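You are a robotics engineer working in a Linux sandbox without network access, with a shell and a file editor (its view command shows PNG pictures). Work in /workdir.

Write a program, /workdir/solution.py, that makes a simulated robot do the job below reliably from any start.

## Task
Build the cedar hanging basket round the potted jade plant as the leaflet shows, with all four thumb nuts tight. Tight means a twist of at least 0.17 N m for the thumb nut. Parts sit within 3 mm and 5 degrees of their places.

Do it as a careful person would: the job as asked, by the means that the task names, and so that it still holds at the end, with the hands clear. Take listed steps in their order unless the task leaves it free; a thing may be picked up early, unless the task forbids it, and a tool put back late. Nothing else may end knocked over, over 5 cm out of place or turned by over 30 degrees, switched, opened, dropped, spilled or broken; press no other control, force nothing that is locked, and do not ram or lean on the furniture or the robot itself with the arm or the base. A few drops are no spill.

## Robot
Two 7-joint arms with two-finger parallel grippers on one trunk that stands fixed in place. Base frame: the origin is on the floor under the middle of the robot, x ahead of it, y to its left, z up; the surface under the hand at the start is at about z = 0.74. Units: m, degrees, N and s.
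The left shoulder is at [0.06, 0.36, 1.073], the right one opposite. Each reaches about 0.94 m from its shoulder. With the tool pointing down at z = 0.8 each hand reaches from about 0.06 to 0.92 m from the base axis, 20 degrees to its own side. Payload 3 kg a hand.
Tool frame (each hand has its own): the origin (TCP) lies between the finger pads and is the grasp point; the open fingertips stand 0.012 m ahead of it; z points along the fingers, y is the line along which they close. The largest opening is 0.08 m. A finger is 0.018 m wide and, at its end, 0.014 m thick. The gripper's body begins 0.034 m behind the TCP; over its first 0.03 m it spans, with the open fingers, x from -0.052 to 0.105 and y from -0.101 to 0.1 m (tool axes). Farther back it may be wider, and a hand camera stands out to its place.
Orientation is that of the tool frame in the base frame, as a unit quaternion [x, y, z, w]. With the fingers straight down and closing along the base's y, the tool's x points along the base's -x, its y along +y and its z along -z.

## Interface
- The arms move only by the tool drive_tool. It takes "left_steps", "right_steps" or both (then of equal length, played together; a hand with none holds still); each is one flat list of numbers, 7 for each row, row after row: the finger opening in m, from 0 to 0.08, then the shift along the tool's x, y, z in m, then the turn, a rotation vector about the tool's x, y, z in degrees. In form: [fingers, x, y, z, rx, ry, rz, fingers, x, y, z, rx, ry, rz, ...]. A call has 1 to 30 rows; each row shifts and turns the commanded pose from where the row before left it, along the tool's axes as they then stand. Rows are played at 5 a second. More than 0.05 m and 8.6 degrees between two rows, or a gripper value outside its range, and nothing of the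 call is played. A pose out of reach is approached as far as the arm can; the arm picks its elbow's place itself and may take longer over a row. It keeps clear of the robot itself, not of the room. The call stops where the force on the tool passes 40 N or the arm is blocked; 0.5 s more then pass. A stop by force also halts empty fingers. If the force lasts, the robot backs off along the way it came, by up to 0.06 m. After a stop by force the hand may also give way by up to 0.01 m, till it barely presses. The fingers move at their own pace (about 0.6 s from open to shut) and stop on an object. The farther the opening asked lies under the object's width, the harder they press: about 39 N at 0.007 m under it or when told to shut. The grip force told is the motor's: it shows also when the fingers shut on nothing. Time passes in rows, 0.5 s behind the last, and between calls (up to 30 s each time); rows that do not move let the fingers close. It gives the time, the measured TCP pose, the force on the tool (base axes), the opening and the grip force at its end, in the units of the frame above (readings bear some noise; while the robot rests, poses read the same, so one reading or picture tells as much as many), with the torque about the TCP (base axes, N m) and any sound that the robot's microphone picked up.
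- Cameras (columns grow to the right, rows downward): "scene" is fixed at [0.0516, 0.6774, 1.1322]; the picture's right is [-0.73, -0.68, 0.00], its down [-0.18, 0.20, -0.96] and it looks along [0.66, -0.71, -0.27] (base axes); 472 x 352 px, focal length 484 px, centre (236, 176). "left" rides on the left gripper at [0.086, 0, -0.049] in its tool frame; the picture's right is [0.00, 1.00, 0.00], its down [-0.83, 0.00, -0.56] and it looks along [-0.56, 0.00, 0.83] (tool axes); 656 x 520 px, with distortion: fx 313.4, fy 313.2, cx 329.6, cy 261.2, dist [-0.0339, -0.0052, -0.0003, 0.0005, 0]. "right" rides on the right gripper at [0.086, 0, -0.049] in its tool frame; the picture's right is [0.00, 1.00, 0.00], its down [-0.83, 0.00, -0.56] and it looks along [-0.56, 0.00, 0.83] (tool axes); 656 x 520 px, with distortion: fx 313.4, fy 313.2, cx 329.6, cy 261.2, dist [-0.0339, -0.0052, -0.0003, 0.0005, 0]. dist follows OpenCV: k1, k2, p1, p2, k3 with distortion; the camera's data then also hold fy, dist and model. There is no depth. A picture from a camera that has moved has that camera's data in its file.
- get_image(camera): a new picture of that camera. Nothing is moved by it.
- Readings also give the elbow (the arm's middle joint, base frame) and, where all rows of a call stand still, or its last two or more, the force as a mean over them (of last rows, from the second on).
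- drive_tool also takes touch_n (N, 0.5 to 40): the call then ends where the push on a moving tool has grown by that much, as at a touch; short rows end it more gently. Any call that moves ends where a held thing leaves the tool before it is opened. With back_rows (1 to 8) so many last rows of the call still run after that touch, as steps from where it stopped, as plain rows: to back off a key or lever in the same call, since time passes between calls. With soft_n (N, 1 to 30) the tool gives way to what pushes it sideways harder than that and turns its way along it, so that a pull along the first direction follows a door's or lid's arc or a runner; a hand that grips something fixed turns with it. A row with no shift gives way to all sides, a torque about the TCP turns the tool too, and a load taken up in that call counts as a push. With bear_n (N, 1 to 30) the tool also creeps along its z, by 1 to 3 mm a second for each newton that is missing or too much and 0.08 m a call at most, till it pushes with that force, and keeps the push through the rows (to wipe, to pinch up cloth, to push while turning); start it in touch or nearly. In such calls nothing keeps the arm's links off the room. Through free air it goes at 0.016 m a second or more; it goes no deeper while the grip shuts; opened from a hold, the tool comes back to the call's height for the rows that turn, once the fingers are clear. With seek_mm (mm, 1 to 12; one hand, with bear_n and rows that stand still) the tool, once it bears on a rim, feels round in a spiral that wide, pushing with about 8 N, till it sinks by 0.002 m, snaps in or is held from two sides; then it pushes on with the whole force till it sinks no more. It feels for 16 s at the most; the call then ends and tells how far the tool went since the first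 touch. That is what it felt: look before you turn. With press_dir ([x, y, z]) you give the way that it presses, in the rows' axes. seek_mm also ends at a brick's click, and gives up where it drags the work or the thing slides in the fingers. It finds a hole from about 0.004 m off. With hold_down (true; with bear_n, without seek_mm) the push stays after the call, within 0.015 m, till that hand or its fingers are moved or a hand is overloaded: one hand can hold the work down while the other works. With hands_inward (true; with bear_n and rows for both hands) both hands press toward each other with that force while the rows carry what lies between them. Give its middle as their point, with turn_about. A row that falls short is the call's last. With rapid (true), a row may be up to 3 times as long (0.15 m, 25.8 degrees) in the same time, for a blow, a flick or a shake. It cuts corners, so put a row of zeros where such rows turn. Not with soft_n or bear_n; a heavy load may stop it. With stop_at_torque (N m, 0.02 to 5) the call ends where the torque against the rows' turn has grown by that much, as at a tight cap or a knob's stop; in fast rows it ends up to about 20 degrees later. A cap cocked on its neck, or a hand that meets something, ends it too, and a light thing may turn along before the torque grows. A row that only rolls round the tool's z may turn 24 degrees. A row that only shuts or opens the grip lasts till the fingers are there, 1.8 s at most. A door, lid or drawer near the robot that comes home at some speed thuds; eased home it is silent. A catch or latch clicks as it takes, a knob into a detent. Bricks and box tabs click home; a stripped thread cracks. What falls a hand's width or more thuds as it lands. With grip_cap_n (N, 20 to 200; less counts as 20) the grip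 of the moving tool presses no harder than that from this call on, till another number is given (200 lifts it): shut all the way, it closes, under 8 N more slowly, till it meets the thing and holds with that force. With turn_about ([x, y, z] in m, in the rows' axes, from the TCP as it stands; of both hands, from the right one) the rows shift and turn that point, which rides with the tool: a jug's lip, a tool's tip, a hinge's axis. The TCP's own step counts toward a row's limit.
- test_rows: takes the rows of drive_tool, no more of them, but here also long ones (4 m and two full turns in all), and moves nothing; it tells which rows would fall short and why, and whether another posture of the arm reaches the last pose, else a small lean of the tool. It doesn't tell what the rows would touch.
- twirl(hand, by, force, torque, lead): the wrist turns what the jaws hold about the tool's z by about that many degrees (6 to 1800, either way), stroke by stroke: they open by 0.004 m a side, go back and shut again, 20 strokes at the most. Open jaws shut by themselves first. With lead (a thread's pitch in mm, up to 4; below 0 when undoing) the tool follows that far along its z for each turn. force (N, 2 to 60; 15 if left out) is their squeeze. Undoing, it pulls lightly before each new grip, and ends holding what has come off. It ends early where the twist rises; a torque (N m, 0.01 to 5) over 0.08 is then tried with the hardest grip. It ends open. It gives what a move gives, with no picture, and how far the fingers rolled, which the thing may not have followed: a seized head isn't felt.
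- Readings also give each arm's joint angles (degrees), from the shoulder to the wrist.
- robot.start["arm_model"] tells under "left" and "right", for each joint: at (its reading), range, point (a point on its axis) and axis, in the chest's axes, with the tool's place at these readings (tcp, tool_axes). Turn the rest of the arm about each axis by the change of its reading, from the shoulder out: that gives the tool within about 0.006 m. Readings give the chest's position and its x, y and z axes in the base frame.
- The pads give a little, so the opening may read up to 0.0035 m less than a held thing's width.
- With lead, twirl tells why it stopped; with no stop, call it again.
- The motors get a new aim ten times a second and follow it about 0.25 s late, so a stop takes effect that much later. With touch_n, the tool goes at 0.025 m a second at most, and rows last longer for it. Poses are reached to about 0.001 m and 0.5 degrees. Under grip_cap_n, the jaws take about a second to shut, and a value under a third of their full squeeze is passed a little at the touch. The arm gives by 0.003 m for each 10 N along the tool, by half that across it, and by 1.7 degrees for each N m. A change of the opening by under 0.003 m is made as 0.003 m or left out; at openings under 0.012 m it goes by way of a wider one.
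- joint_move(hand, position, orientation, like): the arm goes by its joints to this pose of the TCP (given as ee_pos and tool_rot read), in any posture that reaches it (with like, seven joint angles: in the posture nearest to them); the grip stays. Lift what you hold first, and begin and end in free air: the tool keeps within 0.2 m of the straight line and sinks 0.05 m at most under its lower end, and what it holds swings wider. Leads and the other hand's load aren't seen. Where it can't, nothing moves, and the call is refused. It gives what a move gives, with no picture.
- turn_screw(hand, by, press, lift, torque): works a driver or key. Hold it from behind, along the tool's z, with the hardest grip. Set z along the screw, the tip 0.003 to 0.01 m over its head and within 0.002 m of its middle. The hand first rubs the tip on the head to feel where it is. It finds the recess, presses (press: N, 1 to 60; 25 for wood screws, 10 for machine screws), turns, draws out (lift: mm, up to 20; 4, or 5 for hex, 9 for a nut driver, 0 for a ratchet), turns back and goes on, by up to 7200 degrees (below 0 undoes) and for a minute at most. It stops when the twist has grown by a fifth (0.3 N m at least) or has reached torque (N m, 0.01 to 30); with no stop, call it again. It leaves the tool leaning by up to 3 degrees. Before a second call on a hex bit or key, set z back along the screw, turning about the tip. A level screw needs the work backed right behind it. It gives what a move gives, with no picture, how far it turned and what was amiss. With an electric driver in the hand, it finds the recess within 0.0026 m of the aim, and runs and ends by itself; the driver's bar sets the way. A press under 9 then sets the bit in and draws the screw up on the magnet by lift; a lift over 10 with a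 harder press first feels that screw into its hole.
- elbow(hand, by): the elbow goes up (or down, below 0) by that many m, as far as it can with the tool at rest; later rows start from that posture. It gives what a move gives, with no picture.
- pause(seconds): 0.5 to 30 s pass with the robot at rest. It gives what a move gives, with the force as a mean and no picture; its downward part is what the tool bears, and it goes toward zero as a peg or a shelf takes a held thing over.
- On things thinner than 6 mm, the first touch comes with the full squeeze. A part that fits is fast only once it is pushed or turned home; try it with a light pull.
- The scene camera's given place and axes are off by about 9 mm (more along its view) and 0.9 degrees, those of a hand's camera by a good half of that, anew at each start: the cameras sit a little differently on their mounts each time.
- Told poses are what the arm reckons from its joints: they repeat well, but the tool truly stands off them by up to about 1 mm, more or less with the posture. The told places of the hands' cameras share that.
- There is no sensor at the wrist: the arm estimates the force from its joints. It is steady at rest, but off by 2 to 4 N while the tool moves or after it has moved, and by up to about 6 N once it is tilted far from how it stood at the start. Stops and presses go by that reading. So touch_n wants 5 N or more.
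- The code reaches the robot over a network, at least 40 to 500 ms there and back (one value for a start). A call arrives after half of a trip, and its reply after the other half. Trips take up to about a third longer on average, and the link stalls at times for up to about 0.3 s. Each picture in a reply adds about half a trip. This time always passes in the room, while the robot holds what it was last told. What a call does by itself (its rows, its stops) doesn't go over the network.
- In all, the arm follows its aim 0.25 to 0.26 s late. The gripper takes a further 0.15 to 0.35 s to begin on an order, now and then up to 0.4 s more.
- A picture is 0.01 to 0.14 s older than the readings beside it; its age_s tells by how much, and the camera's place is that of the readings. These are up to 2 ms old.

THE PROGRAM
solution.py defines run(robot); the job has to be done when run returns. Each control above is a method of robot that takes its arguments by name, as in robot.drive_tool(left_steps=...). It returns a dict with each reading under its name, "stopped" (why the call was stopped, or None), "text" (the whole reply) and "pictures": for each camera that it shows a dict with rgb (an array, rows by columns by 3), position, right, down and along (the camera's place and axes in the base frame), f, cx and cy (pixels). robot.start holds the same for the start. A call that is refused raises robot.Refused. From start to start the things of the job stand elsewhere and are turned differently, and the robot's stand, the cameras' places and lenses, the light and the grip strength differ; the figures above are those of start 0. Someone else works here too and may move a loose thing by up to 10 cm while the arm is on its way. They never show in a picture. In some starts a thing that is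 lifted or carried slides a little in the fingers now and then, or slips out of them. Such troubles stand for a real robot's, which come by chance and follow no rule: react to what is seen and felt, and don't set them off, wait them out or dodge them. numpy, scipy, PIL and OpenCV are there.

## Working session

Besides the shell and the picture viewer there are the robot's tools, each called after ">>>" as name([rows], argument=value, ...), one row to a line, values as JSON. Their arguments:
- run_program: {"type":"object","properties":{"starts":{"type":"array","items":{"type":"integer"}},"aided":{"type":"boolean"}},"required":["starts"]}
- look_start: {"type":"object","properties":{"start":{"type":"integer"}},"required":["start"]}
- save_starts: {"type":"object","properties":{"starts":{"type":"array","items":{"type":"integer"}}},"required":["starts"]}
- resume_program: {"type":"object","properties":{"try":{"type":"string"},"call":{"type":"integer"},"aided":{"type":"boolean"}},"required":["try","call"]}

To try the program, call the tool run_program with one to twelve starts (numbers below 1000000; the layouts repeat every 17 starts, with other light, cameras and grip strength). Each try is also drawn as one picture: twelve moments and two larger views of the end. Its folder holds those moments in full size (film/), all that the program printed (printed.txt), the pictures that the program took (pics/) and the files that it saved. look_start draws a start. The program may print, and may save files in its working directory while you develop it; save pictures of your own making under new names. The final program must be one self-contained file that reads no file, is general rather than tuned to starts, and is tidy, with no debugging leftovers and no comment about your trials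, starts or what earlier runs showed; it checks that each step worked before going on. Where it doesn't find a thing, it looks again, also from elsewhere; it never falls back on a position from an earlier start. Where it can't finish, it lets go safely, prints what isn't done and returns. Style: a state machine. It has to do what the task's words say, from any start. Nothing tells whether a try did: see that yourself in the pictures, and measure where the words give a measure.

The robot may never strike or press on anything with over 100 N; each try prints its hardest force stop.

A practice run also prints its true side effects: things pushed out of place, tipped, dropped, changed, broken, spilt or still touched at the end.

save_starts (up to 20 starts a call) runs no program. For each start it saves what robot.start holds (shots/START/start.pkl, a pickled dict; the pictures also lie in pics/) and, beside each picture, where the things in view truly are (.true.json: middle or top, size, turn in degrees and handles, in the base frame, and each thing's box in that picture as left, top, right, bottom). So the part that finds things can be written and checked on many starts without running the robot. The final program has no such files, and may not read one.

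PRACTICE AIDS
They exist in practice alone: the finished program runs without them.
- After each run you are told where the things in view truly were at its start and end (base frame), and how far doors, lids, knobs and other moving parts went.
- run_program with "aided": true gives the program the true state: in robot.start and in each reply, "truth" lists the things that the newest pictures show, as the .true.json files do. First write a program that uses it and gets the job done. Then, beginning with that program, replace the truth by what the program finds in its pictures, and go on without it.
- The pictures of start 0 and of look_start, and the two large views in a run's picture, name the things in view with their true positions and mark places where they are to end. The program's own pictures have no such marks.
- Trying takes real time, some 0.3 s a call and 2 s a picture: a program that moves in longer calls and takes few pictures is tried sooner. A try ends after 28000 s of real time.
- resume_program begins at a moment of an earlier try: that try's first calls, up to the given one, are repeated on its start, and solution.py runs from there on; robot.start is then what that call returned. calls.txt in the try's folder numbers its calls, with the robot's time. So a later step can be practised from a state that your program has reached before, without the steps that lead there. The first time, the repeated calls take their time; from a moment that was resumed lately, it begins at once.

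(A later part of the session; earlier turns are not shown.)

```bash
cd /workdir; wc -l src/*.py; cat src/26_world.py
```

```text
   110 src/10_core.py
   252 src/12_shapes.py
   131 src/15_view.py
   105 src/16_fit.py
   109 src/17_calib.py
   196 src/18_find.py
   167 src/20_arm.py
    95 src/22_room.py
   125 src/24_grips.py
   415 src/26_world.py
   369 src/30_skills.py
   171 src/40_job.py
    28 src/x_arm0.py
    15 src/x_e1.py
    50 src/x_e2.py
    13 src/x_e3.py
    33 src/x_e4.py
    33 src/x_exp.py
   111 src/x_log.py
     1 src/x_opt.py
    10 src/x_util.py
  2539 total


# ---------------------------------------------------------------- planning

# A thing's way to a goal pose in one grip, and the loose things that have to go first.
Move = namedtuple("Move", "arm thing grip goal blockers")


class Stroke(namedtuple("Stroke", "arm pitch low high")):
    """The yaws between which an arm's hand, at one pitch, can turn at a rod without meeting the hanger."""

    @property
    def width(self):
        return self.high - self.low

    @property
    def middle(self):
        return (self.low + self.high) / 2


# Turned like this and standing about here, the basket offers each rod to one of the arms.
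NUT_SITE = flat_pose(0.57, -0.04, 0, 0)
LEAST_STROKE = 60
UPPER_WORKS = np.vstack([SEATS[shape][0](shape.cloud) for shape in (PLANT, HANGER)])
OPEN_BASKET = np.vstack([FLOOR.cloud] + [seat(shape.cloud) for shape in (SLAT, PLANT) for seat in SEATS[shape]])
WHOLE_BASKET = np.vstack([OPEN_BASKET, SEATS[HANGER][0](HANGER.cloud)])


class World:
    """Where everything is, and what the hands can do there."""

    def __init__(self, arms, level, things, free, fixed):
        self.arms, self.level, self.things, self.free, self.fixed = arms, level, things, free, fixed
        self.floor = next(thing for thing in things if thing.shape is FLOOR)
        self.goal, self.tight = None, []

    def loose(self, shape):
        return [thing for thing in self.things if thing.shape is shape and thing.loose]

    @property
    def standing(self):
        return [thing for thing in self.things if thing.base not in self.arms]

    def built(self, shape=None):
        return [thing for thing in self.things if thing.base is self.floor and shape in (None, thing.shape)]

    def open_seats(self, shape):
        """The seats that are next for a kind of part."""
        seats = [seat for seat in SEATS[shape] if all(seat.gap(thing.place)[0] > 0.016 for thing in self.built(shape))]
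        return [seat for seat in seats if seat.p[2] < seats[0].p[2] + 0.001]

    def settle(self, part):
        """Counts a part as built in if it sits in an open seat; a nut, if it sits on its rod."""
        place = self.floor.pose.inverse() @ part.pose
        highest, tilt, turn = (THREAD_LENGTH, 8.0, 180.0) if part.shape is NUT else (0.0, 2.5, 4.0)
        for seat in self.open_seats(part.shape):
            aside, above = np.linalg.norm((place.p - seat.p)[:2]), place.p[2] - seat.p[2]
            if aside < 0.0022 and -0.006 < above < highest + 0.003 and place.tilt < tilt and abs(wrap(place.yaw - seat.yaw, 180)) < turn:
                part.base, part.place = self.floor, flat_pose(*place.p[:2], seat.p[2] + np.clip(above, 0, highest), place.yaw)
        return not part.loose

    def seat_of(self, part):
        return min(SEATS[part.shape], key=lambda seat: seat.gap(part.place)[0])

    def stays(self, part, views):
        """Whether a part that was built in is still in its seat, as far as the views show it."""
        seen = Thing(part.shape, part.pose)
        share, count = fit(seen, views, [thing for thing in self.things if thing is not part], KNOWN, (0.004, 0.002))
        return count < 30 or share > 0.35 and (self.floor.pose @ self.seat_of(part)).gap(seen.pose)[0] < 0.003

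    def room(self, *without):
        return Room([thing for thing in self.things if thing not in without], self.fixed, self.level)

    def access(self, arm, tool, opening, room, margin=0.0):
        """The loose things in the hand's way down to a pose; None if it can't go there."""
        if not (arm.chain.reaches(tool) and arm.chain.reaches(tool.raised(HOVER))):
            return None
        return room.in_the_way(approach_hulls(arm, tool, opening), margin)

    def route(self, arm, goal):
        """Corners of a way up, across and down to a tool pose, as low as it is clear; if need be by a detour."""
        room, chain = self.room(arm.load), arm.chain

        def clear(tool, margin):
            hulls = arm_hulls(arm, tool, max(arm.opening, arm.width))
            hulls += thing_hull(arm.load.shape, (tool @ arm.load.place).raised(-margin), 0.004) if arm.load else []
            return chain.reaches(tool, 0.003, 3.0) and room.clear(hulls, margin)

        detours = [[Pose([x, y * arm.side, 1.1], end.R)] for x, y in ((0.56, 0.2), (0.66, 0.05)) for end in (goal, arm.pose)]
        for detour, margin in product([[]] + detours, (0.012, 0.003, -0.001)):
            corners = [arm.pose] + detour + [goal]
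            for z in np.arange(min(arm.pose.p[2], goal.p[2]), 1.26, 0.015):
                higher = [corner.raised(max(0.0, z - corner.p[2])) for corner in corners]
                corners = [new if chain.reaches(new, 0.008, 3.0) else old for new, old in zip(higher, corners)]
                way = corners[:1] + [tool for a, b in zip(corners, corners[1:]) for tool in chain.path(a, b, 0.02, 6.0)]
                if all(clear(tool, margin) for tool in way[::4] + way):
                    return corners + [goal]
        raise Trouble("no clear way for the %s hand" % arm.name)

    # ------------------------------------------------------------ single moves

    def strain(self, arm, tool):
        posture = arm.chain.posture(tool)
        return 3 * max(0.0, 0.08 - posture.spare) + abs(posture.roll - arm.chain.roll_range.mean()) / 1500

    def grips(self, thing, uses):
        """The ways to reach for a thing where it is, as (cost, arm, grip)."""
        found = [(grip.cost + self.strain(arm, thing.pose @ grip.pose), arm, grip)
                 for grip in GRIPS[thing.shape] if grip.use in uses
                 for arm in self.arms if arm.chain.reaches(thing.pose @ grip.pose)]
        return sorted(found, key=lambda entry: entry[0])

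    def transfer(self, things, goals, uses):
        """The best move of one of the things to one of the poses that goals(arm, grip) gives, or None."""
        options = []
        for thing in things:
            for cost, arm, grip in self.grips(thing, uses):
                options += [(cost + self.strain(arm, goal @ grip.pose) + thing.pose.gap(goal)[0] + thing.pose.gap(goal)[1] / 900,
                             Move(arm, thing, grip, goal, None)) for goal in goals(arm, grip) if arm.chain.reaches(goal @ grip.pose)]
        options.sort(key=lambda option: option[0])
        rooms, best = {}, None
        for margin in (0.0015, 0.0):
            for _, move in options:
                if move.thing not in rooms:
                    rooms[move.thing] = self.room(move.thing)
                blockers = []
                for pose in (move.thing.pose, move.goal):
                    met = self.access(move.arm, pose @ move.grip.pose, move.grip.opening, rooms[move.thing], margin)
                    blockers = None if met is None else blockers + [thing for thing in met if thing not in blockers]
                    if blockers is None or best and len(blockers) >= len(best.blockers):
                        break
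                else:
                    best = move._replace(blockers=blockers)
                    if not blockers:
                        return best
        return best

    def spots(self, thing, kept, axes=None):
        """Poses for a thing on the bare table outside the cells `kept`, the nearest first; upright unless axes are given."""
        taken = ~self.free | kept | footprint([Thing(FLOOR, self.goal or self.floor.pose)], 0.11 if thing.shape.tall else 0.03)
        for other in self.things:
            if other is not thing:
                wide = thing.shape.tall and other.shape.tall or PLANT in (thing.shape, other.shape)
                taken = taken | footprint([other], 0.05 if wide else 0.028)
        turns = range(-150, 181, 30)
        if axes is None:
            axes = spin("z", thing.pose.yaw)
            turns = {SLAT: range(-90, 91, 30), HANGER: (-30, 0, 30), PLANT: (-45, 0, 45, 90)}.get(thing.shape, (0,))
        found = []
        for turn in turns:
            turned = lying(thing.shape, spin("z", turn) @ axes, thing.pose.p, self.level)
            outline = stencil(thing.shape, turned.R, growth=0.005).astype(np.float32)
            overlap = cv2.filter2D(taken.astype(np.float32), -1, outline)
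            places = GRID[::12, ::12][overlap[::12, ::12] < 0.5]
            far = [np.linalg.norm(places - arm.chain.shoulder[:2], axis=1) > 0.76 for arm in self.arms]
            costs = np.linalg.norm(places - turned.p[:2], axis=1) + turned.gap(thing.pose)[1] / 1000 + 0.08 * np.any(far, 0)
            found += [(cost, Pose([*place, turned.p[2]], turned.R)) for cost, place, out in zip(costs, places, np.all(far, 0)) if not out]
        return [pose for _, pose in sorted(found, key=lambda entry: entry[0])]

    def landing(self, shape, pose):
        """How a part comes to lie when it is let go on the table in a pose."""
        axes = spin("z", pose.yaw) if Thing(shape, pose).upright else pose.R
        if shape is NUT and 30 < pose.tilt < 150:
            axes = spin("z", bearing(pose.R[:, 2])) @ spin("y", min(NUT_TILTS, key=lambda tilt: abs(tilt - pose.tilt)))
        return lying(shape, axes, pose.p, self.level)

    def holds(self, thing, uses, room, count=8):
        """The cheapest few (arm, grip) that nothing hinders."""
        found = []
        for margin in (0.0015, 0.0):
            for _, arm, grip in self.grips(thing, uses):
                if len(found) < count and self.access(arm, thing.pose @ grip.pose, grip.opening, room, margin) == []:
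                    found.append((arm, grip))
            if found:
                break
        return found

    def shift(self, thing, kept, good=None):
        """A move of a thing to the nearest good spot outside the cells `kept`, or None."""
        holds, room = self.holds(thing, (Use.BUILD, Use.CARRY), self.room(thing)), self.later_room(thing)
        good = good or (lambda pose: self.holds(Thing(thing.shape, pose), (Use.BUILD,), room, 1))
        for spot in self.spots(thing, kept)[:400] if holds else []:
            for arm, grip in holds:
                if self.access(arm, spot @ grip.pose, grip.opening + 0.006, room, 0.003) == []:
                    if good(spot):
                        return Move(arm, thing, grip, spot, [])
                    break
        return None

    def rake(self, thing, good=lambda pose: True, room=None):
        """A move that draws a slat nearer, to the first good place or else as far as it goes; or None."""
        room, best = room or self.room(thing), None
        for arm, grip in self.holds(thing, (Use.RAKE,), room, 4):
            way = unit(at_height(-(thing.pose @ grip.pose).R[:, 2], 0))
            if way @ unit(arm.chain.shoulder - thing.pose.p) < 0.3:
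                continue
            for length in np.arange(0.01, 0.13, 0.01):
                goal = thing.pose.shifted(length * way)
                if self.access(arm, goal @ grip.pose, grip.opening, room) != [] or not room.clear(thing_hull(SLAT, goal, 0.015 * (length > 0.02))):
                    break
                if length > 0.025 and good(goal.shifted(-0.01 * way)):
                    return Move(arm, thing, grip, goal, [])
                if length > 0.045 and (best is None or best.grip is grip and length < 0.075):
                    best = Move(arm, thing, grip, goal, [])
        return best

    def make_way(self, blockers, kept):
        """A move that gets one of these things out of the cells `kept`, or else frees one of them; or None."""
        for thing in sorted(blockers, key=lambda thing: thing.pose.p[0]):
            move = self.shift(thing, kept)
            if move:
                return move
        for thing in blockers:
            blocked = self.transfer([thing], lambda arm, grip: [thing.pose], (Use.BUILD, Use.CARRY))
            for other in blocked.blockers if blocked else []:
                move = self.shift(other, kept | around(thing.pose.p, 0.14))
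                if move:
                    return move
        return next(filter(None, map(self.rake, blockers)), None)

    def toward(self, things, goals):
        """The next move toward building one of the things in: that move itself, or one that prepares it."""
        direct = self.transfer(things, goals, (Use.BUILD,))
        if direct and not direct.blockers:
            return direct, True
        if direct:
            kept = around((direct.thing.pose @ direct.grip.pose).p, 0.13) | around(direct.goal.p, 0.13)
            move = self.make_way(direct.blockers, kept)
            if move:
                return move, False
        for thing in sorted(things, key=lambda thing: thing.pose.p[0]):
            def good(pose):
                old, thing.pose = thing.pose, pose
                move = self.transfer([thing], goals, (Use.BUILD,))
                thing.pose = old
                return move and not move.blockers

            raked = self.rake(thing, good)
            move = raked if raked and good(raked.goal) else self.shift(thing, False, good) or raked
            if move:
                return move, False
        move = self.make_way(things, around(self.floor.pose.p, 0.15))
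        if move is None:
            raise Trouble("no way to take the %s" % things[0].shape.name)
        return move, False

    def swings(self, part, room):
        """The swings that suit the way a part lies, as (arm, swing, the loose things in the way)."""
        for swing in SWINGS.get(part.shape, []):
            tool = part.pose @ swing.grip.pose
            if swing.before[2] @ part.pose.R[2] > 0.95:
                for arm in sorted(self.arms, key=lambda arm: self.strain(arm, tool)):
                    met = self.access(arm, tool, swing.grip.opening, room)
                    if met is not None:
                        yield arm, swing, met

    def toward_upright(self, part):
        """The next move toward getting a part the right way up."""
        room, later = self.room(part), self.later_room(part)

        def good(spot):
            landed = Thing(part.shape, self.landing(part.shape, spot))
            if landed.upright:
                return self.holds(landed, (Use.BUILD,), later, 1)
            return any(swing.helps and not met for _, swing, met in self.swings(landed, room))

        options = list(self.swings(part, room))
        free = [[(arm, swing) for arm, swing, met in options if not met and swing.helps == helps] for helps in (True, False)]
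        for arm, swing in free[0][:6] + free[1][:4]:
            for spot in self.spots(part, False, swing.after)[:1500]:
                spot = spot.raised(0.002 * (part.shape is NUT))
                if self.access(arm, spot @ swing.grip.pose, swing.grip.opening, room, 0.003) == [] and good(spot):
                    return Move(arm, part, swing.grip, spot, [])
        move = self.make_way(min([met for _, _, met in options if met], key=len, default=[]), around(part.pose.p, 0.14))
        if move is None:
            raise Trouble("no way to turn the %s the right way up" % part.shape.name)
        return move

    def nut_goals(self, seat, strokes):
        """The nut is set on its rod halfway through a stroke."""
        def goals(arm, grip):
            poses = [Pose(self.floor.pose(seat.p), tool_axes(stroke.middle, stroke.pitch) @ grip.pose.R.T)
                     for stroke in strokes if stroke.arm is arm]
            return [pose for pose in poses if pose.tilt < 1]
        return goals

    def seat_goals(self, shape):
        poses = [self.floor.pose @ seat @ flat_pose(0, 0, 0, yaw) for seat in self.open_seats(shape) for yaw in (0, 180)]
        return lambda arm, grip: poses

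    # ------------------------------------------------------------ where the basket has to stand

    def strokes(self, floor, seat):
        """For each arm and pitch the widest stroke at a rod of the whole basket, with the floor at the pose `floor`."""
        room = Room([], np.vstack([self.fixed, floor(UPPER_WORKS)]), self.level)
        nut = floor(seat.p)
        for pitch, arm in product(NUT_PITCHES, self.arms):
            best, low = Stroke(arm, pitch, 0, 0), None
            for yaw in bearing(floor.p - nut) + np.arange(-70, 71, 5.0):
                tools = [Pose(nut + z * UP, tool_axes(yaw, pitch)) for z in (0.009, 0.035)]
                if all(arm.chain.reaches(tool) and room.clear([(tool, PALM), (tool, FLANGE)]) and room.clear(link_hulls(arm, tool), 0.003)
                       for tool in tools):
                    low = yaw if low is None else low
                    best = Stroke(arm, pitch, low, yaw) if yaw - low > best.width else best
                else:
                    low = None
            yield best

    def workable(self, floor, least=LEAST_STROKE):
        """Whether all nuts can be turned with the floor at this pose."""
        return all(any(stroke.width >= least for stroke in self.strokes(floor, seat)) for seat in SEATS[NUT])

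    def obtainable(self, part, floor):
        """Whether a part that lies far out can be fetched past the basket, with the floor at this pose."""
        room = Room([], np.vstack([self.fixed, floor(WHOLE_BASKET if part.shape is NUT else OPEN_BASKET)]), self.level)
        return self.holds(part, (Use.CARRY,), room, 1) or self.rake(part, lambda pose: False, room)

    def next_rod(self):
        """The seat of a nut that is hardest to work at, and the strokes that leave room to set a nut on there."""
        strokes = {seat: list(self.strokes(self.floor.pose, seat)) for seat in self.open_seats(NUT)}
        seat = min(strokes, key=lambda seat: max(stroke.width for stroke in strokes[seat]))
        return seat, [stroke for stroke in strokes[seat] if stroke.width >= 40]

    def later_room(self, thing):
        """The room round a thing once the whole basket stands at its site."""
        others = [other for other in self.things if other is not thing]
        return Room(others, np.vstack([self.fixed, (self.goal or self.floor.pose)(WHOLE_BASKET)]), self.level)

    def tidy(self, kept=False):
        """A move that puts aside a thing that the whole basket would keep the hands from, or None."""
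        site = self.goal or self.floor.pose
        empty, room = Room([], np.empty((0, 3)), self.level), Room([], site(WHOLE_BASKET), self.level)
        stranded = [thing for thing in self.things if thing.loose and np.linalg.norm(thing.pose.p - site.p) < 0.27
                    and self.holds(thing, (Use.BUILD,), empty, 1) and not self.holds(thing, (Use.BUILD,), room, 1)]
        return next(filter(None, (self.shift(thing, kept) for thing in stranded)), None)

    def sweep(self, goal):
        """The floor's poses on its way to a goal: toward the robot, then sideways, then round."""
        start = self.floor.pose
        corners = [start, Pose([goal.p[0], *start.p[1:]], start.R), Pose(goal.p, start.R), goal]
        poses = [start]
        for a, b in zip(corners, corners[1:]):
            count = int(max(a.gap(b)[0] / 0.03, a.gap(b)[1] / 6)) + 1
            poses += [a.nudged(a.twist_to(b) * (i + 1) / count) for i in range(count)]
        return poses

    def slide(self, goal):
        """A move that slides the basket to a goal, or None."""
        bars = [thing.place for thing in self.built(SLAT)] or RAILS
        grips = [grip for bar in bars if bar.p[2] > max(bar.p[2] for bar in bars) - 0.01 for grip in bar_grips(bar)]
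        whole, others = self.room(), self.room(self.floor, *self.built())
        poses = self.sweep(goal)
        swept = others.in_the_way([hull for pose in poses[1:] for hull in thing_hull(FLOOR, pose, 0.006)])
        options = [(grip.cost + self.strain(arm, self.floor.pose @ grip.pose) + self.strain(arm, goal @ grip.pose), arm, grip)
                   for grip in grips for arm in self.arms if swept is not None]
        best = None
        for _, arm, grip in sorted(options, key=lambda option: option[0]):
            met = [self.access(arm, pose @ grip.pose, grip.opening, others if i else whole) for i, pose in enumerate(poses[::2] + [goal])]
            rolls = [arm.chain.posture(pose @ grip.pose).roll for pose in poses]
            if None not in met and np.ptp(rolls) < 150:
                blockers = list(dict.fromkeys(sum(met, swept)))
                if best is None or len(blockers) < len(best.blockers):
                    best = Move(arm, self.floor, grip, goal, blockers)
                if len(blockers) == len(swept):
                    break
        return best

    def toward_site(self):
        """The next move toward getting the basket to a workable place with room round it; None once it is there."""
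        self.goal = self.goal or self.site()
        if self.goal is None:
            return self.tidy()
        move = self.slide(self.goal)
        kept = footprint([Thing(FLOOR, pose) for pose in self.sweep(self.goal)], 0.015)
        if move and move.blockers:
            tools = [around((pose @ move.grip.pose).p, 0.12) for pose in (self.floor.pose, self.goal)]
            tall = any(thing.shape.tall for thing in move.blockers)
            move = self.make_way(move.blockers, kept | np.any(tools, 0) if tall else kept)
        elif move:
            move = self.tidy(kept) or move
        if move is None:
            self.goal = None
            raise Trouble("no way to bring the basket within reach")
        return move

    def sites(self):
        """Poses for the floor near NUT_SITE, those first that take the least moving of things."""
        start, others = self.floor.pose, self.room(self.floor, *self.built())
        options = []
        for dx, dy, turn in product(np.arange(-0.06, 0.05, 0.02), np.arange(-0.1, 0.11, 0.02), (-10, -5, 0, 5)):
            goal = flat_pose(*NUT_SITE.p[:2] + (dx, dy), self.level, start.yaw + wrap(NUT_SITE.yaw - start.yaw, 90) + turn)
            hulls = [hull for pose in self.sweep(goal)[1:] for hull in thing_hull(FLOOR, pose, 0.006)]
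            met = others.in_the_way(hulls + thing_hull(FLOOR, goal, 0.045))
            if met is not None:
                near = sum(thing.shape.tall and np.linalg.norm(thing.pose.p - goal.p) < 0.22 for thing in others.things)
                options.append((len(met) + near + 4 * np.hypot(dx, dy) + abs(turn) / 50, goal))
        return [goal for _, goal in sorted(options, key=lambda option: option[0])]

    def site(self):
        """A better pose for the floor, at which the nuts can be turned and the far parts fetched; None if it may stay."""
        far = [part for part in self.things if part.loose and not self.grips(part, (Use.BUILD,))]
        for wanted in (far, []):
            def suits(floor, least):
                return all(self.obtainable(part, floor) for part in wanted) and self.workable(floor, least)

            if suits(self.floor.pose, LEAST_STROKE):
                return None
            for least, goal in product((LEAST_STROKE + 15, LEAST_STROKE + 5), self.sites()):
                if suits(goal, least) and self.slide(goal):
                    return goal if np.any(np.array(goal.gap(self.floor.pose)) > (0.008, 2.0)) else None
        raise Trouble("no place for the basket")


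def around(point, radius):
    return np.linalg.norm(GRID - point[:2], axis=2) < radius
```

```bash
cd /workdir; cat src/40_job.py
```

```text
# ---------------------------------------------------------------- the job

# Where each hand looks from to take stock: x, y, z, yaw and pitch of the tool.
SURVEY = {"left": [(0.48, 0.16, 1.05, 0, 25), (0.62, 0.15, 1.06, 0, 10), (0.58, 0.10, 1.03, 55, 0), (0.58, 0.10, 1.03, 0, -5),
                   (0.58, 0.10, 1.03, -70, 0), (0.60, 0.10, 1.03, -130, 10), (0.68, 0.10, 1.03, -185, 0),
                   (0.74, 0.12, 1.08, -180, 25)],
          "right": [(0.50, -0.32, 1.05, 0, 25), (0.62, -0.42, 1.08, 0, 10), (0.66, -0.52, 1.08, 50, 10),
                    (0.72, -0.25, 1.08, -55, 10), (0.58, -0.08, 1.03, -55, 0), (0.58, -0.08, 1.03, 0, -5),
                    (0.58, -0.04, 1.03, 70, 0), (0.60, -0.04, 1.03, 130, 10), (0.68, -0.04, 1.03, 185, 0),
                    (0.74, -0.32, 1.08, 170, 25)]}
NOMINAL_LEVEL = 0.74
MOST_TROUBLES = 25
MOST_STEPS = 200


class State(Enum):
    SURVEY = "find the parts"
    UPRIGHT = "turn fallen parts the right way up"
    SITE = "bring the basket's floor within reach"
    SLATS = "stack the slats"
    PLANT = "set the plant in the ring"
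    HANGER = "put the hanger on the rods"
    NUTS = "put the nuts on and tighten them"
    CHECK = "check the basket"
    RECOVER = "free the hands"
    STOP = "stand clear"
    DONE = "done"


class Job:
    """The state machine. Each state is a method of its name that returns the next state."""

    def __init__(self, robot):
        self.robot = robot
        self.arms = [Arm(robot, name) for name in HANDS]
        self.world = self.hands = None
        self.troubles, self.astray = 0, []

    def run(self, state=State.SURVEY):
        steps = 0
        while state is not State.DONE:
            steps += 1
            state = State.STOP if steps > MOST_STEPS else state
            try:
                state = getattr(self, state.name.lower())()
            except (Trouble, self.robot.Refused) as trouble:
                print("Trouble (%s): %s" % (state.value, trouble))
                self.troubles += 1
                if state is State.STOP or self.troubles >= MOST_TROUBLES:
                    state = State.DONE if state is State.STOP else State.STOP
                else:
                    state = State.UPRIGHT if isinstance(trouble, Surprise) else State.RECOVER

    def look_round(self, arm):
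        """One hand's views of the table; after each trouble from slightly other places."""
        lift = max([thing.cloud[:, 2].max() - 0.99 for thing in self.world.things] + [0.0]) if self.world else 0.0
        aside = min(0.015 * self.troubles, 0.04) * heading(137.5 * self.troubles)
        poses = [arm.chain.within(Pose(aside + (x, y, z + lift), tool_axes(yaw, pitch))) for x, y, z, yaw, pitch in SURVEY[arm.name]]
        views = []
        arm.opening = OPEN
        for pose in poses:
            if self.world:
                self.hands.travel(arm, pose)
            else:
                arm.go(pose)
            views.append(arm.look())
        return views

    def survey(self):
        views, levels = [], []
        for arm, other in zip(self.arms, self.arms[::-1]):
            if not self.world:
                other.go(Pose(at_height(other.pose.p, 1.12), other.pose.R), other.parking)
                arm.go(Pose(at_height(arm.pose.p, 1.08), arm.pose.R))
            own = self.look_round(arm)
            levels.append(self.world.level if self.world else calibrate(arm.lens, own, NOMINAL_LEVEL))
            views += own
        if None in levels:
            raise Trouble("the cameras could not be calibrated")
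        finder = Finder(views, float(np.mean(levels)))
        things = finder.kit(self.world.things if self.world else [])
        missing = [shape.name for shape in KIT if sum(thing.shape is shape for thing in things) < KIT[shape]]
        if missing:
            raise Trouble("not found: " + ", ".join(missing))
        if self.world:
            self.world.things = things
            for thing in sorted(things, key=lambda thing: thing.pose.p[2]):
                if thing.loose:
                    self.world.settle(thing)
        else:
            self.world = World(self.arms, finder.level, things, *finder.surroundings(things))
            self.hands = Hands(self.world)
        return State.UPRIGHT

    def upright(self):
        fallen = [thing for thing in self.world.things if not thing.upright]
        if not fallen:
            return State.SITE
        self.hands.perform(self.world.toward_upright(fallen[0]))
        return State.UPRIGHT

    def site(self):
        move = None if self.world.built(HANGER) else self.world.toward_site()
        if move is None:
            return State.SLATS
        self.hands.perform(move)
        return State.SITE

    def build(self, shape, state, following):
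        """One move toward building in all parts of a kind."""
        if not self.world.loose(shape):
            return following
        move, direct = self.world.toward(self.world.loose(shape), self.world.seat_goals(shape))
        (self.hands.build_in if direct else self.hands.perform)(move)
        return state

    def slats(self):
        return self.build(SLAT, State.SLATS, State.PLANT)

    def plant(self):
        return self.build(PLANT, State.PLANT, State.HANGER)

    def hanger(self):
        return self.build(HANGER, State.HANGER, State.NUTS)

    def nuts(self):
        world = self.world
        slack = [nut for nut in world.built(NUT) if nut not in world.tight]
        if slack:
            self.hands.tighten(slack[0])
        elif world.loose(NUT):
            move, direct = world.toward(world.loose(NUT), world.nut_goals(*world.next_rod()))
            (self.hands.start_nut if direct else self.hands.perform)(move)
        else:
            return State.CHECK
        return State.NUTS

    def check(self):
        world = self.world
        views = [self.hands.overview(arm) for arm in self.arms]
        self.hands.locate(world.floor, views, KNOWN)
        self.astray = [part for part in world.built() if not world.stays(part, views)]
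        return State.STOP

    def recover(self):
        for arm in self.arms if self.world else []:
            self.hands.free(arm)
        return State.SURVEY

    def stop(self):
        for lack in self.lacks():
            print("Not done:", lack)
        for arm in self.arms if self.world else []:
            if arm.load or arm.opening == 0:
                self.hands.free(arm)
            self.hands.park(arm)
        return State.DONE

    def lacks(self):
        if not self.world:
            return ["the parts were not found, so nothing is built"]
        counts = [(len(self.world.loose(shape)), shape.name, "not built in") for shape in SEATS]
        counts.append((KIT[NUT] - len(self.world.tight), NUT.name, "not tight"))
        counts += [(1, part.shape.name, "not seen in its place") for part in self.astray]
        return ["%d x %s %s" % count for count in counts if count[0]]


def run(robot):
    Job(robot).run()
```

```bash
cd /workdir; cat src/30_skills.py
```

```text
# ---------------------------------------------------------------- handling things

IN_HAND = {SLAT: (0.003, 0.0004, 0.002, 1.0, 4.0, 1.0), PLANT: (0.002, 0.001, 0.002, 3.0, 0.7, 0),
           HANGER: (0.002, 0.0004, 0.002, 1.5, 4.0, 2.0), NUT: (0.0007, 0.0003, 0.0015, 0.5, 3.0, 0)}
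# The points of a part that lead the way onto the rods or into the ring, and how well they have to be lined up.
LEADS = {SLAT: (np.array([[-ROD_OFFSET, 0, -0.01], [ROD_OFFSET, 0, -0.01]]), 0.0011), PLANT: (np.zeros((1, 3)), 0.0012),
         HANGER: (CORNERS, 0.0011), NUT: (np.array([[0, 0, -0.008]]), 0.0007)}
THREAD_TURN = 6 * 360                 # a nut meets its seat after about so many degrees
FULL_TWIST = 0.36                     # N m; about all that the pads can pass on to a nut
PROOF_TWIST = 0.22                    # N m; a nut that bears this is tight


class Hands:
    """What the hands do. Each skill checks its result and raises Trouble if it is not as it should be."""

    def __init__(self, world):
        self.world = world
        self.lay = None               # how the thing that was taken last lay before

    # ------------------------------------------------------------ going and looking

    def follow_route(self, arm, tool):
        *corners, tool = self.world.route(arm, tool)
        arm.raise_elbow()
        arm.go(*corners)
        arm.raise_elbow()
        if corners[-1].gap(tool)[0] > 0.001:
            arm.go(tool)

    def park(self, arm):
        if arm.pose.gap(arm.parking)[0] > 0.02:
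            self.follow_route(arm, arm.parking)

    def travel(self, arm, tool):
        for other in self.world.arms:
            if other is not arm:
                self.park(other)
        self.follow_route(arm, tool)

    def locate(self, thing, views, give=STANDING, material=None):
        """Fits a thing to the views, of which the last one has to show it; in the end only by one material, if given."""
        before, scene = thing.pose, self.world.standing
        share, count = fit(thing, views[-1:], scene, give, (0.008, 0.004, 0.002), riders=thing.slats(scene))
        if share < 0.4 or count < 10:
            thing.pose = before
            raise Trouble("the %s is not where it should be" % thing.shape.name)
        fit(thing, views, scene, give, (0.003, 0.0015), material)

    def recognise(self, part, view):
        """Finds out from a close view where and which way up a loose part lies."""
        if not Finder([view], self.world.level).recognise(part, self.world.standing, 0.45):
            raise Trouble("the %s is not where it should be" % part.shape.name)

    def measure_load(self, arm, view):
        """Fits the load's pose in the hand anew. Returns how far it has sunk in the fingers, or None if it is not seen."""
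        load, before, trials = arm.load, arm.load.pose, []
        for sag in (0.0, 0.008, 0.016):
            load.pose = before.raised(-sag)
            share, _ = fit(load, [view], self.world.standing, IN_HAND[load.shape], (0.008, 0.004, 0.002, 0.0015), frame=view.tool)
            trials.append(Trial(share - 10 * sag, load.pose))
        best = max(trials, key=lambda trial: trial.share)
        load.pose = best.pose if best.share > 0.35 else before
        view.held = [Thing(load.shape, load.pose)]
        return arm.pose.p[2] - (best.pose @ before.inverse())(arm.pose.p)[2] if best.share > 0.35 else None

    def watch(self, arm):
        """A picture that shows the load still well in the hand."""
        view = arm.look()
        sunk = self.measure_load(arm, view)
        if sunk is None or sunk > 0.006:
            raise Trouble("the %s has slid in the hand" % arm.load.shape.name)
        return view

    # ------------------------------------------------------------ taking and letting go

    def reach_for(self, move):
        """Brings the open fingers down to their grip, by eye."""
        arm, thing, grip = move.arm, move.thing, move.grip
        arm.opening, planned = grip.opening, thing.pose
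        self.travel(arm, (planned @ grip.pose).raised(HOVER))
        views = [arm.look()]
        if thing.loose and grip.use is not Use.RAKE:
            self.recognise(thing, views[0])
            if np.any(np.array(planned.gap(thing.pose)) > (0.015, 12)):
                raise Surprise("the %s lies otherwise than was thought" % thing.shape.name)
        give = ANYHOW if thing.upright and thing.pose.tilt > 1 else STANDING
        self.locate(thing, views, give)
        for _ in range(2):
            tool = thing.pose @ grip.pose
            if not self.world.room(thing).clear(approach_hulls(arm, tool.raised(0.001), grip.opening), -0.0015):
                raise Trouble("the way to the %s is not free" % thing.shape.name)
            way = [tool.raised(0.035), tool] if len(views) == 1 else [tool]
            if not arm.move(*way, step=0.005, rest=3, touch_n=9):
                raise Trouble("the hand met something on its way to the %s" % thing.shape.name)
            arm.aim = arm.pose
            views.append(arm.look())
            self.locate(thing, views, give)
            if np.all(np.array(arm.pose.gap(thing.pose @ grip.pose)) < (0.0025, 2.0)):
                break

    def grasp(self, arm, width):
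        arm.jaws(0.0)
        if abs(arm.width - width) > 0.003:
            raise Trouble("the fingers did not close on what they should")

    def take(self, move):
        arm, thing = move.arm, move.thing
        self.reach_for(move)
        nominal = move.grip.pose.inverse()
        place = nominal.shifted(((arm.pose.inverse() @ thing.pose).p - nominal.p) * (1, 0, 1))
        self.grasp(arm, move.grip.width)
        self.lay = thing.pose
        arm.load, thing.base, thing.place = thing, arm, place
        arm.go(arm.aim.raised(0.02), step=0.005)
        self.watch(arm)

    def let_go(self, arm, opening):
        """Opens the fingers and draws the hand back up."""
        if arm.load:
            arm.load.rest_on(None)
            arm.load = None
        arm.play([opening, opening] + arm.chain.path(arm.aim, arm.aim.raised(0.02), 0.01))
        arm.go(arm.chain.within(arm.aim.raised(HOVER - 0.02)))

    def tool_for(self, arm, pose):
        """The tool's pose that puts the load at a pose."""
        return pose @ arm.load.place.inverse()

    def set_down(self, arm, goal, opening):
        thing = arm.load
        self.travel(arm, self.tool_for(arm, goal.raised(0.02)))
        if self.measure_load(arm, arm.look()) is not None:
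            arm.go(self.tool_for(arm, goal.raised(0.006)))
        arm.move(arm.aim.raised(goal.p[2] - thing.pose.p[2] - 0.001), step=0.002, rest=1, touch_n=6)
        self.let_go(arm, opening)
        thing.pose = self.world.landing(thing.shape, Pose(thing.pose.p, goal.R))
        self.recognise(thing, arm.look())

    # ------------------------------------------------------------ moving things on the table

    def perform(self, move):
        """Carries out a move that prepares the building."""
        arm, thing, grip = move.arm, move.thing, move.grip
        if grip.use is Use.SLIDE:
            self.slide(move)
        elif grip.use is Use.RAKE:
            self.rake(move)
        else:
            self.take(move)
            self.set_down(arm, move.goal, grip.opening)

    def slide(self, move):
        arm, floor = move.arm, move.thing
        self.reach_for(move)
        self.grasp(arm, move.grip.width)
        hold = floor.pose.inverse() @ arm.aim
        way = [pose @ hold for pose in self.world.sweep(move.goal)]
        arrived = arm.play([pose for a, b in zip(way, way[1:]) for pose in arm.chain.path(a, b, 0.016, 4.0)] + way[-1:] * 2)
        floor.pose = flat_pose(*(arm.pose @ hold.inverse()).p[:2], self.world.level, (arm.pose @ hold.inverse()).yaw)
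        self.let_go(arm, move.grip.opening)
        self.locate(floor, [arm.look()])
        if not arrived:
            raise Trouble("the basket stuck on its way")
        self.world.goal = None

    def rake(self, move):
        arm, slat = move.arm, move.thing
        shift = at_height(move.goal.p - slat.pose.p, 0)
        self.reach_for(move)
        arm.move(arm.aim.shifted(shift), step=0.005, rest=1, touch_n=15)
        arm.go(arm.aim.shifted(-0.004 * unit(shift)), step=0.005)
        slat.pose, pivot = slat.pose.shifted(shift - 0.003 * unit(shift)), Pose(arm.pose.p)
        arm.go(arm.chain.within(arm.aim.raised(HOVER)))
        poses = [pivot @ flat_pose(0, 0, 0, turn) @ pivot.inverse() @ slat.pose for turn in range(-30, 31, 5)]
        if not Finder([arm.look()], self.world.level).place(slat, poses, self.world.standing, 0.45):
            raise Trouble("the slat is not where it should be")

    # ------------------------------------------------------------ building parts in

    def line_up(self, arm, seat):
        """Brings the load to just above the rods' tips, over its seat (a pose in the floor's frame).

        Returns the level shift that is still to be made on the way down.
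        """
        load, floor = arm.load, self.world.floor
        leads, tolerance = LEADS[load.shape]
        entry = seat.raised(ROD_TOP - seat.p[2] - load.shape.low[2])
        over = self.tool_for(arm, (floor.pose @ entry).raised(0.015))
        asides = {SLAT: [at_height(floor.pose.p - over.p, 0)], NUT: [side * over.R[:, 1] for side in (0.035, -0.035, 0.02, -0.02)]}
        outlooks, room = [over.shifted(aside) for aside in asides.get(load.shape, [])], self.world.room(load)
        self.travel(arm, next((tool for tool in outlooks if self.world.access(arm, tool, arm.width, room) == []), over))
        views = []
        for attempt in range(5):
            if attempt:
                tool = self.tool_for(arm, self.corrected(load, (floor.pose @ entry).raised(0.004)))
                arm.go(tool.raised(0.01), tool, step=0.02)
            views = views[:1] + [self.watch(arm)]
            self.locate(floor, views, KNOWN, "steel" if load.shape is NUT else None)
            misses = ((floor.pose @ entry)(leads) - load.pose(leads)) * (1, 1, 0)
            if attempt and np.linalg.norm(misses, axis=1).max() < tolerance:
                break
        return 0.6 * misses.mean(0)

    @staticmethod
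    def corrected(load, goal):
        """The goal, but with as much of the load's present turn as is too small for the wrist to set right."""
        twist = load.pose.twist_to(goal)
        twist[3:5] *= np.degrees(np.linalg.norm(twist[3:5])) > 0.8
        twist[5] *= load.shape is not NUT and abs(np.degrees(twist[5])) > 0.25
        return load.pose.nudged(twist)

    def enter(self, arm, seat):
        """Lines the load up and lowers it past the rods' tips. If it catches, lifts it again and returns False."""
        miss = self.line_up(arm, seat)
        held, start = arm.load.place, arm.aim
        free = arm.move(start.shifted(miss - 0.014 * UP), step=0.002, rest=3, touch_n=9)
        self.watch(arm)
        if free and held.gap(arm.load.place)[1] < 2.0:
            return True
        arm.go(start.raised(0.01), step=0.005)
        return False

    def lower(self, arm, goal, wiggle):
        """Lowers the load into its seat; with a wiggle, after lifting and turning it a little. False if it sticks."""
        part = arm.load
        if wiggle:
            arm.move(arm.aim.raised(0.005), step=0.002, rest=3)
            self.watch(arm)
            arm.move(self.tool_for(arm, Pose(at_height(goal.p, part.pose.p[2] + 0.002), spin("z", wiggle) @ goal.R)), rest=2)
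        for above, step in ((0.004, 0.005), (-0.001, 0.002)):
            drop = goal.p[2] + above - part.pose.p[2]
            if drop < 0 and not arm.move(arm.aim.raised(drop), step=step, rest=2, touch_n=9):
                break
        return part.pose.p[2] - goal.p[2] < 0.005

    def build_in(self, move):
        """Takes a slat, the plant or the hanger and lowers it into its seat."""
        arm, part, floor = move.arm, move.thing, self.world.floor
        seat = floor.pose.inverse() @ move.goal
        self.take(move)
        if not any(self.enter(arm, seat) for _ in range(3)):
            raise Trouble("the %s catches on its way in" % part.shape.name)
        if not any(self.lower(arm, floor.pose @ seat, wiggle) for wiggle in (0, 0.5, -0.5)):
            raise Trouble("the %s sticks above its seat" % part.shape.name)
        hold = part.place.inverse()
        self.let_go(arm, move.grip.opening)
        part.pose = flat_pose(*part.pose.p[:2], (floor.pose @ seat).p[2], part.pose.yaw)
        self.inspect(arm, part)
        if part.shape is PLANT:
            self.centre(move._replace(grip=move.grip._replace(pose=Pose(move.grip.pose.p, hold.R))), seat)
        if not self.world.settle(part):
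            raise Trouble("the %s does not sit in its seat" % part.shape.name)

    def inspect(self, arm, part):
        """Measures the basket and a part that was just put into it, in one picture."""
        view = arm.look()
        self.locate(self.world.floor, [view], KNOWN)
        self.locate(part, [view], KNOWN if part.shape is PLANT else SEATED)

    def measure_leaves(self, arm, plant):
        """Measures the plant's yaw in a picture from right above it."""
        axes = tool_axes(arm.pose.yaw + 180, 20)
        self.travel(arm, Pose(plant.pose.p + 0.34 * UP - axes @ arm.lens.mount.p, axes))
        view = arm.look()
        offsets = np.arange(0.008, 0.027, 0.001)[:, None, None] * circle(UP, 180)
        yaw = leaf_yaw(offsets, view.sample("green", view.project(plant.pose.p + 0.13 * UP + offsets)))
        plant.pose = Pose(plant.pose.p, spin("z", plant.pose.yaw + wrap(yaw - plant.pose.yaw, 180)))

    def centre(self, move, seat):
        """The ring leaves the pot more play than its place allows: this sets it right, by its trunk."""
        arm, plant, grip = move.arm, move.thing, move.grip
        lead = np.zeros(6)
        for attempt in range(4):
            self.measure_leaves(arm, plant)
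            miss = plant.pose.twist_to(self.world.floor.pose @ seat) * (1, 1, 0, 0, 0, 1)
            if np.linalg.norm(miss[:2]) < 0.0013 and abs(np.degrees(miss[5])) < 2.5:
                break
            lead += 0.7 * miss * (attempt > 0)
            start, end = plant.pose @ grip.pose, plant.pose.nudged(miss + lead) @ grip.pose
            arm.go(start.raised(HOVER))
            arm.go(start, step=0.01)
            self.grasp(arm, grip.width)
            arm.move(start.raised(0.004), end.raised(0.004), end, step=0.002, turn=2.0, rest=2, touch_n=12)
            self.let_go(arm, grip.opening)
            plant.pose = plant.pose.nudged(miss)
            self.inspect(arm, plant)

    def start_nut(self, move):
        """Takes a nut and sets it on its rod."""
        arm, nut, floor = move.arm, move.thing, self.world.floor
        seat = floor.pose.inverse() @ move.goal
        self.take(move)
        miss = self.line_up(arm, seat)
        depth = (floor.pose @ seat).p[2] + THREAD_LENGTH - nut.pose.p[2]
        arm.move(arm.aim.shifted(at_height(miss, depth - 0.001)), step=0.0015, rest=2, touch_n=7)
        if nut.pose.p[2] - (floor.pose @ seat).p[2] > THREAD_LENGTH + 0.0025:
            arm.play([arm.aim] * 2, bear_n=8, seek_mm=3, press_dir=[float(v) for v in -UP @ arm.pose.R])
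        self.watch(arm)
        if nut.pose.p[2] - (floor.pose @ seat).p[2] > THREAD_LENGTH + 0.0025:
            raise Trouble("the nut did not go onto its rod")
        self.let_go(arm, move.grip.opening)
        self.locate(nut, [arm.look()], SEATED)
        if not self.world.settle(nut):
            raise Trouble("the nut does not sit on its rod")

    def tighten(self, nut):
        """Turns a nut down, stroke by stroke, till it has stood the twist three times running."""
        world, seat = self.world, self.world.seat_of(nut)
        stroke = max(world.strokes(world.floor.pose, seat), key=lambda s: min(s.width, 100) + s.pitch - s.arm.pose.gap(nut.pose)[0])
        if stroke.width < 30:
            raise Trouble("there is no room to turn the nut")
        arm = stroke.arm
        self.reach_for(Move(arm, nut, nut_grip(stroke.middle - nut.pose.yaw, stroke.pitch), nut.pose, []))
        axis = at_height(nut.pose.p, world.level + seat.p[2])

        def tool(yaw):
            return nut_grip(yaw, stroke.pitch).pose.shifted(axis)

        turned, stood, unloaded = 0.0, 0, []
        while stood < 3:
            if turned > THREAD_TURN + 720:
                raise Trouble("the nut does not tighten")
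            arrived = arm.play([NUT_OPENING] + arm.chain.path(arm.aim, tool(stroke.high)) + [tool(stroke.high), 0.0])
            if not arrived or abs(arm.width - NUT_WIDTH) > 0.003:
                raise Trouble("the fingers did not close on the nut")
            unloaded.append(arm.torque[2])
            limit = (FULL_TWIST if turned < THREAD_TURN + 180 else PROOF_TWIST) + np.median(unloaded) - arm.torque[2]
            width, pace = (min(stroke.width, 45), 2.5) if stood or turned + stroke.width > THREAD_TURN - 60 else (stroke.width, 8.0)
            free = arm.move(tool(stroke.high - width), turn=pace, rest=1, stop_at_torque=float(max(limit, 0.1)))
            if not free and "torque" not in arm.stopped:
                raise Trouble("the hand was stopped at the nut: %s" % arm.stopped)
            turned += wrap(stroke.high - arm.pose.yaw - 180)
            stood = 0 if free else stood + 1
        self.let_go(arm, NUT_OPENING)
        nut.place = Pose(seat.p)
        self.inspect(arm, nut)
        above, nut.place = nut.place.p[2] - seat.p[2], Pose(seat.p)
        if above > 0.003:
            raise Trouble("the nut is stuck above its seat")
        world.tight.append(nut)

    def overview(self, arm):
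        """A picture of the whole basket from an arm's side."""
        floor = self.world.floor.pose
        yaw = bearing(floor.p - arm.chain.shoulder)
        self.travel(arm, Pose(floor.p - 0.05 * heading(yaw) + 0.37 * UP, tool_axes(yaw, 5)))
        return arm.look()

    # ------------------------------------------------------------ after trouble

    def free(self, arm):
        """Puts down what a hand still holds, and raises it."""
        if arm.load:
            arm.jaws(0.0)
        if arm.load and arm.width > 0.003:
            self.put_away(arm)
        elif arm.load or arm.pose.p[2] < self.world.level + 0.3:
            self.let_go(arm, min(max(arm.opening, arm.width + 0.008, 0.02), OPEN))

    def put_away(self, arm):
        load, opening = arm.load, min(arm.width + 0.012, OPEN)
        room = self.world.room(load)
        for spot in self.world.spots(load, False, None if Thing(load.shape, self.lay).upright else self.lay.R):
            if self.world.access(arm, self.tool_for(arm, spot), opening, room, 0.003) == []:
                arm.move(arm.aim.raised(0.02), step=0.005, rest=1)
                return self.set_down(arm, spot, opening)
        raise Trouble("there is no room to put the %s down" % load.shape.name)
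```

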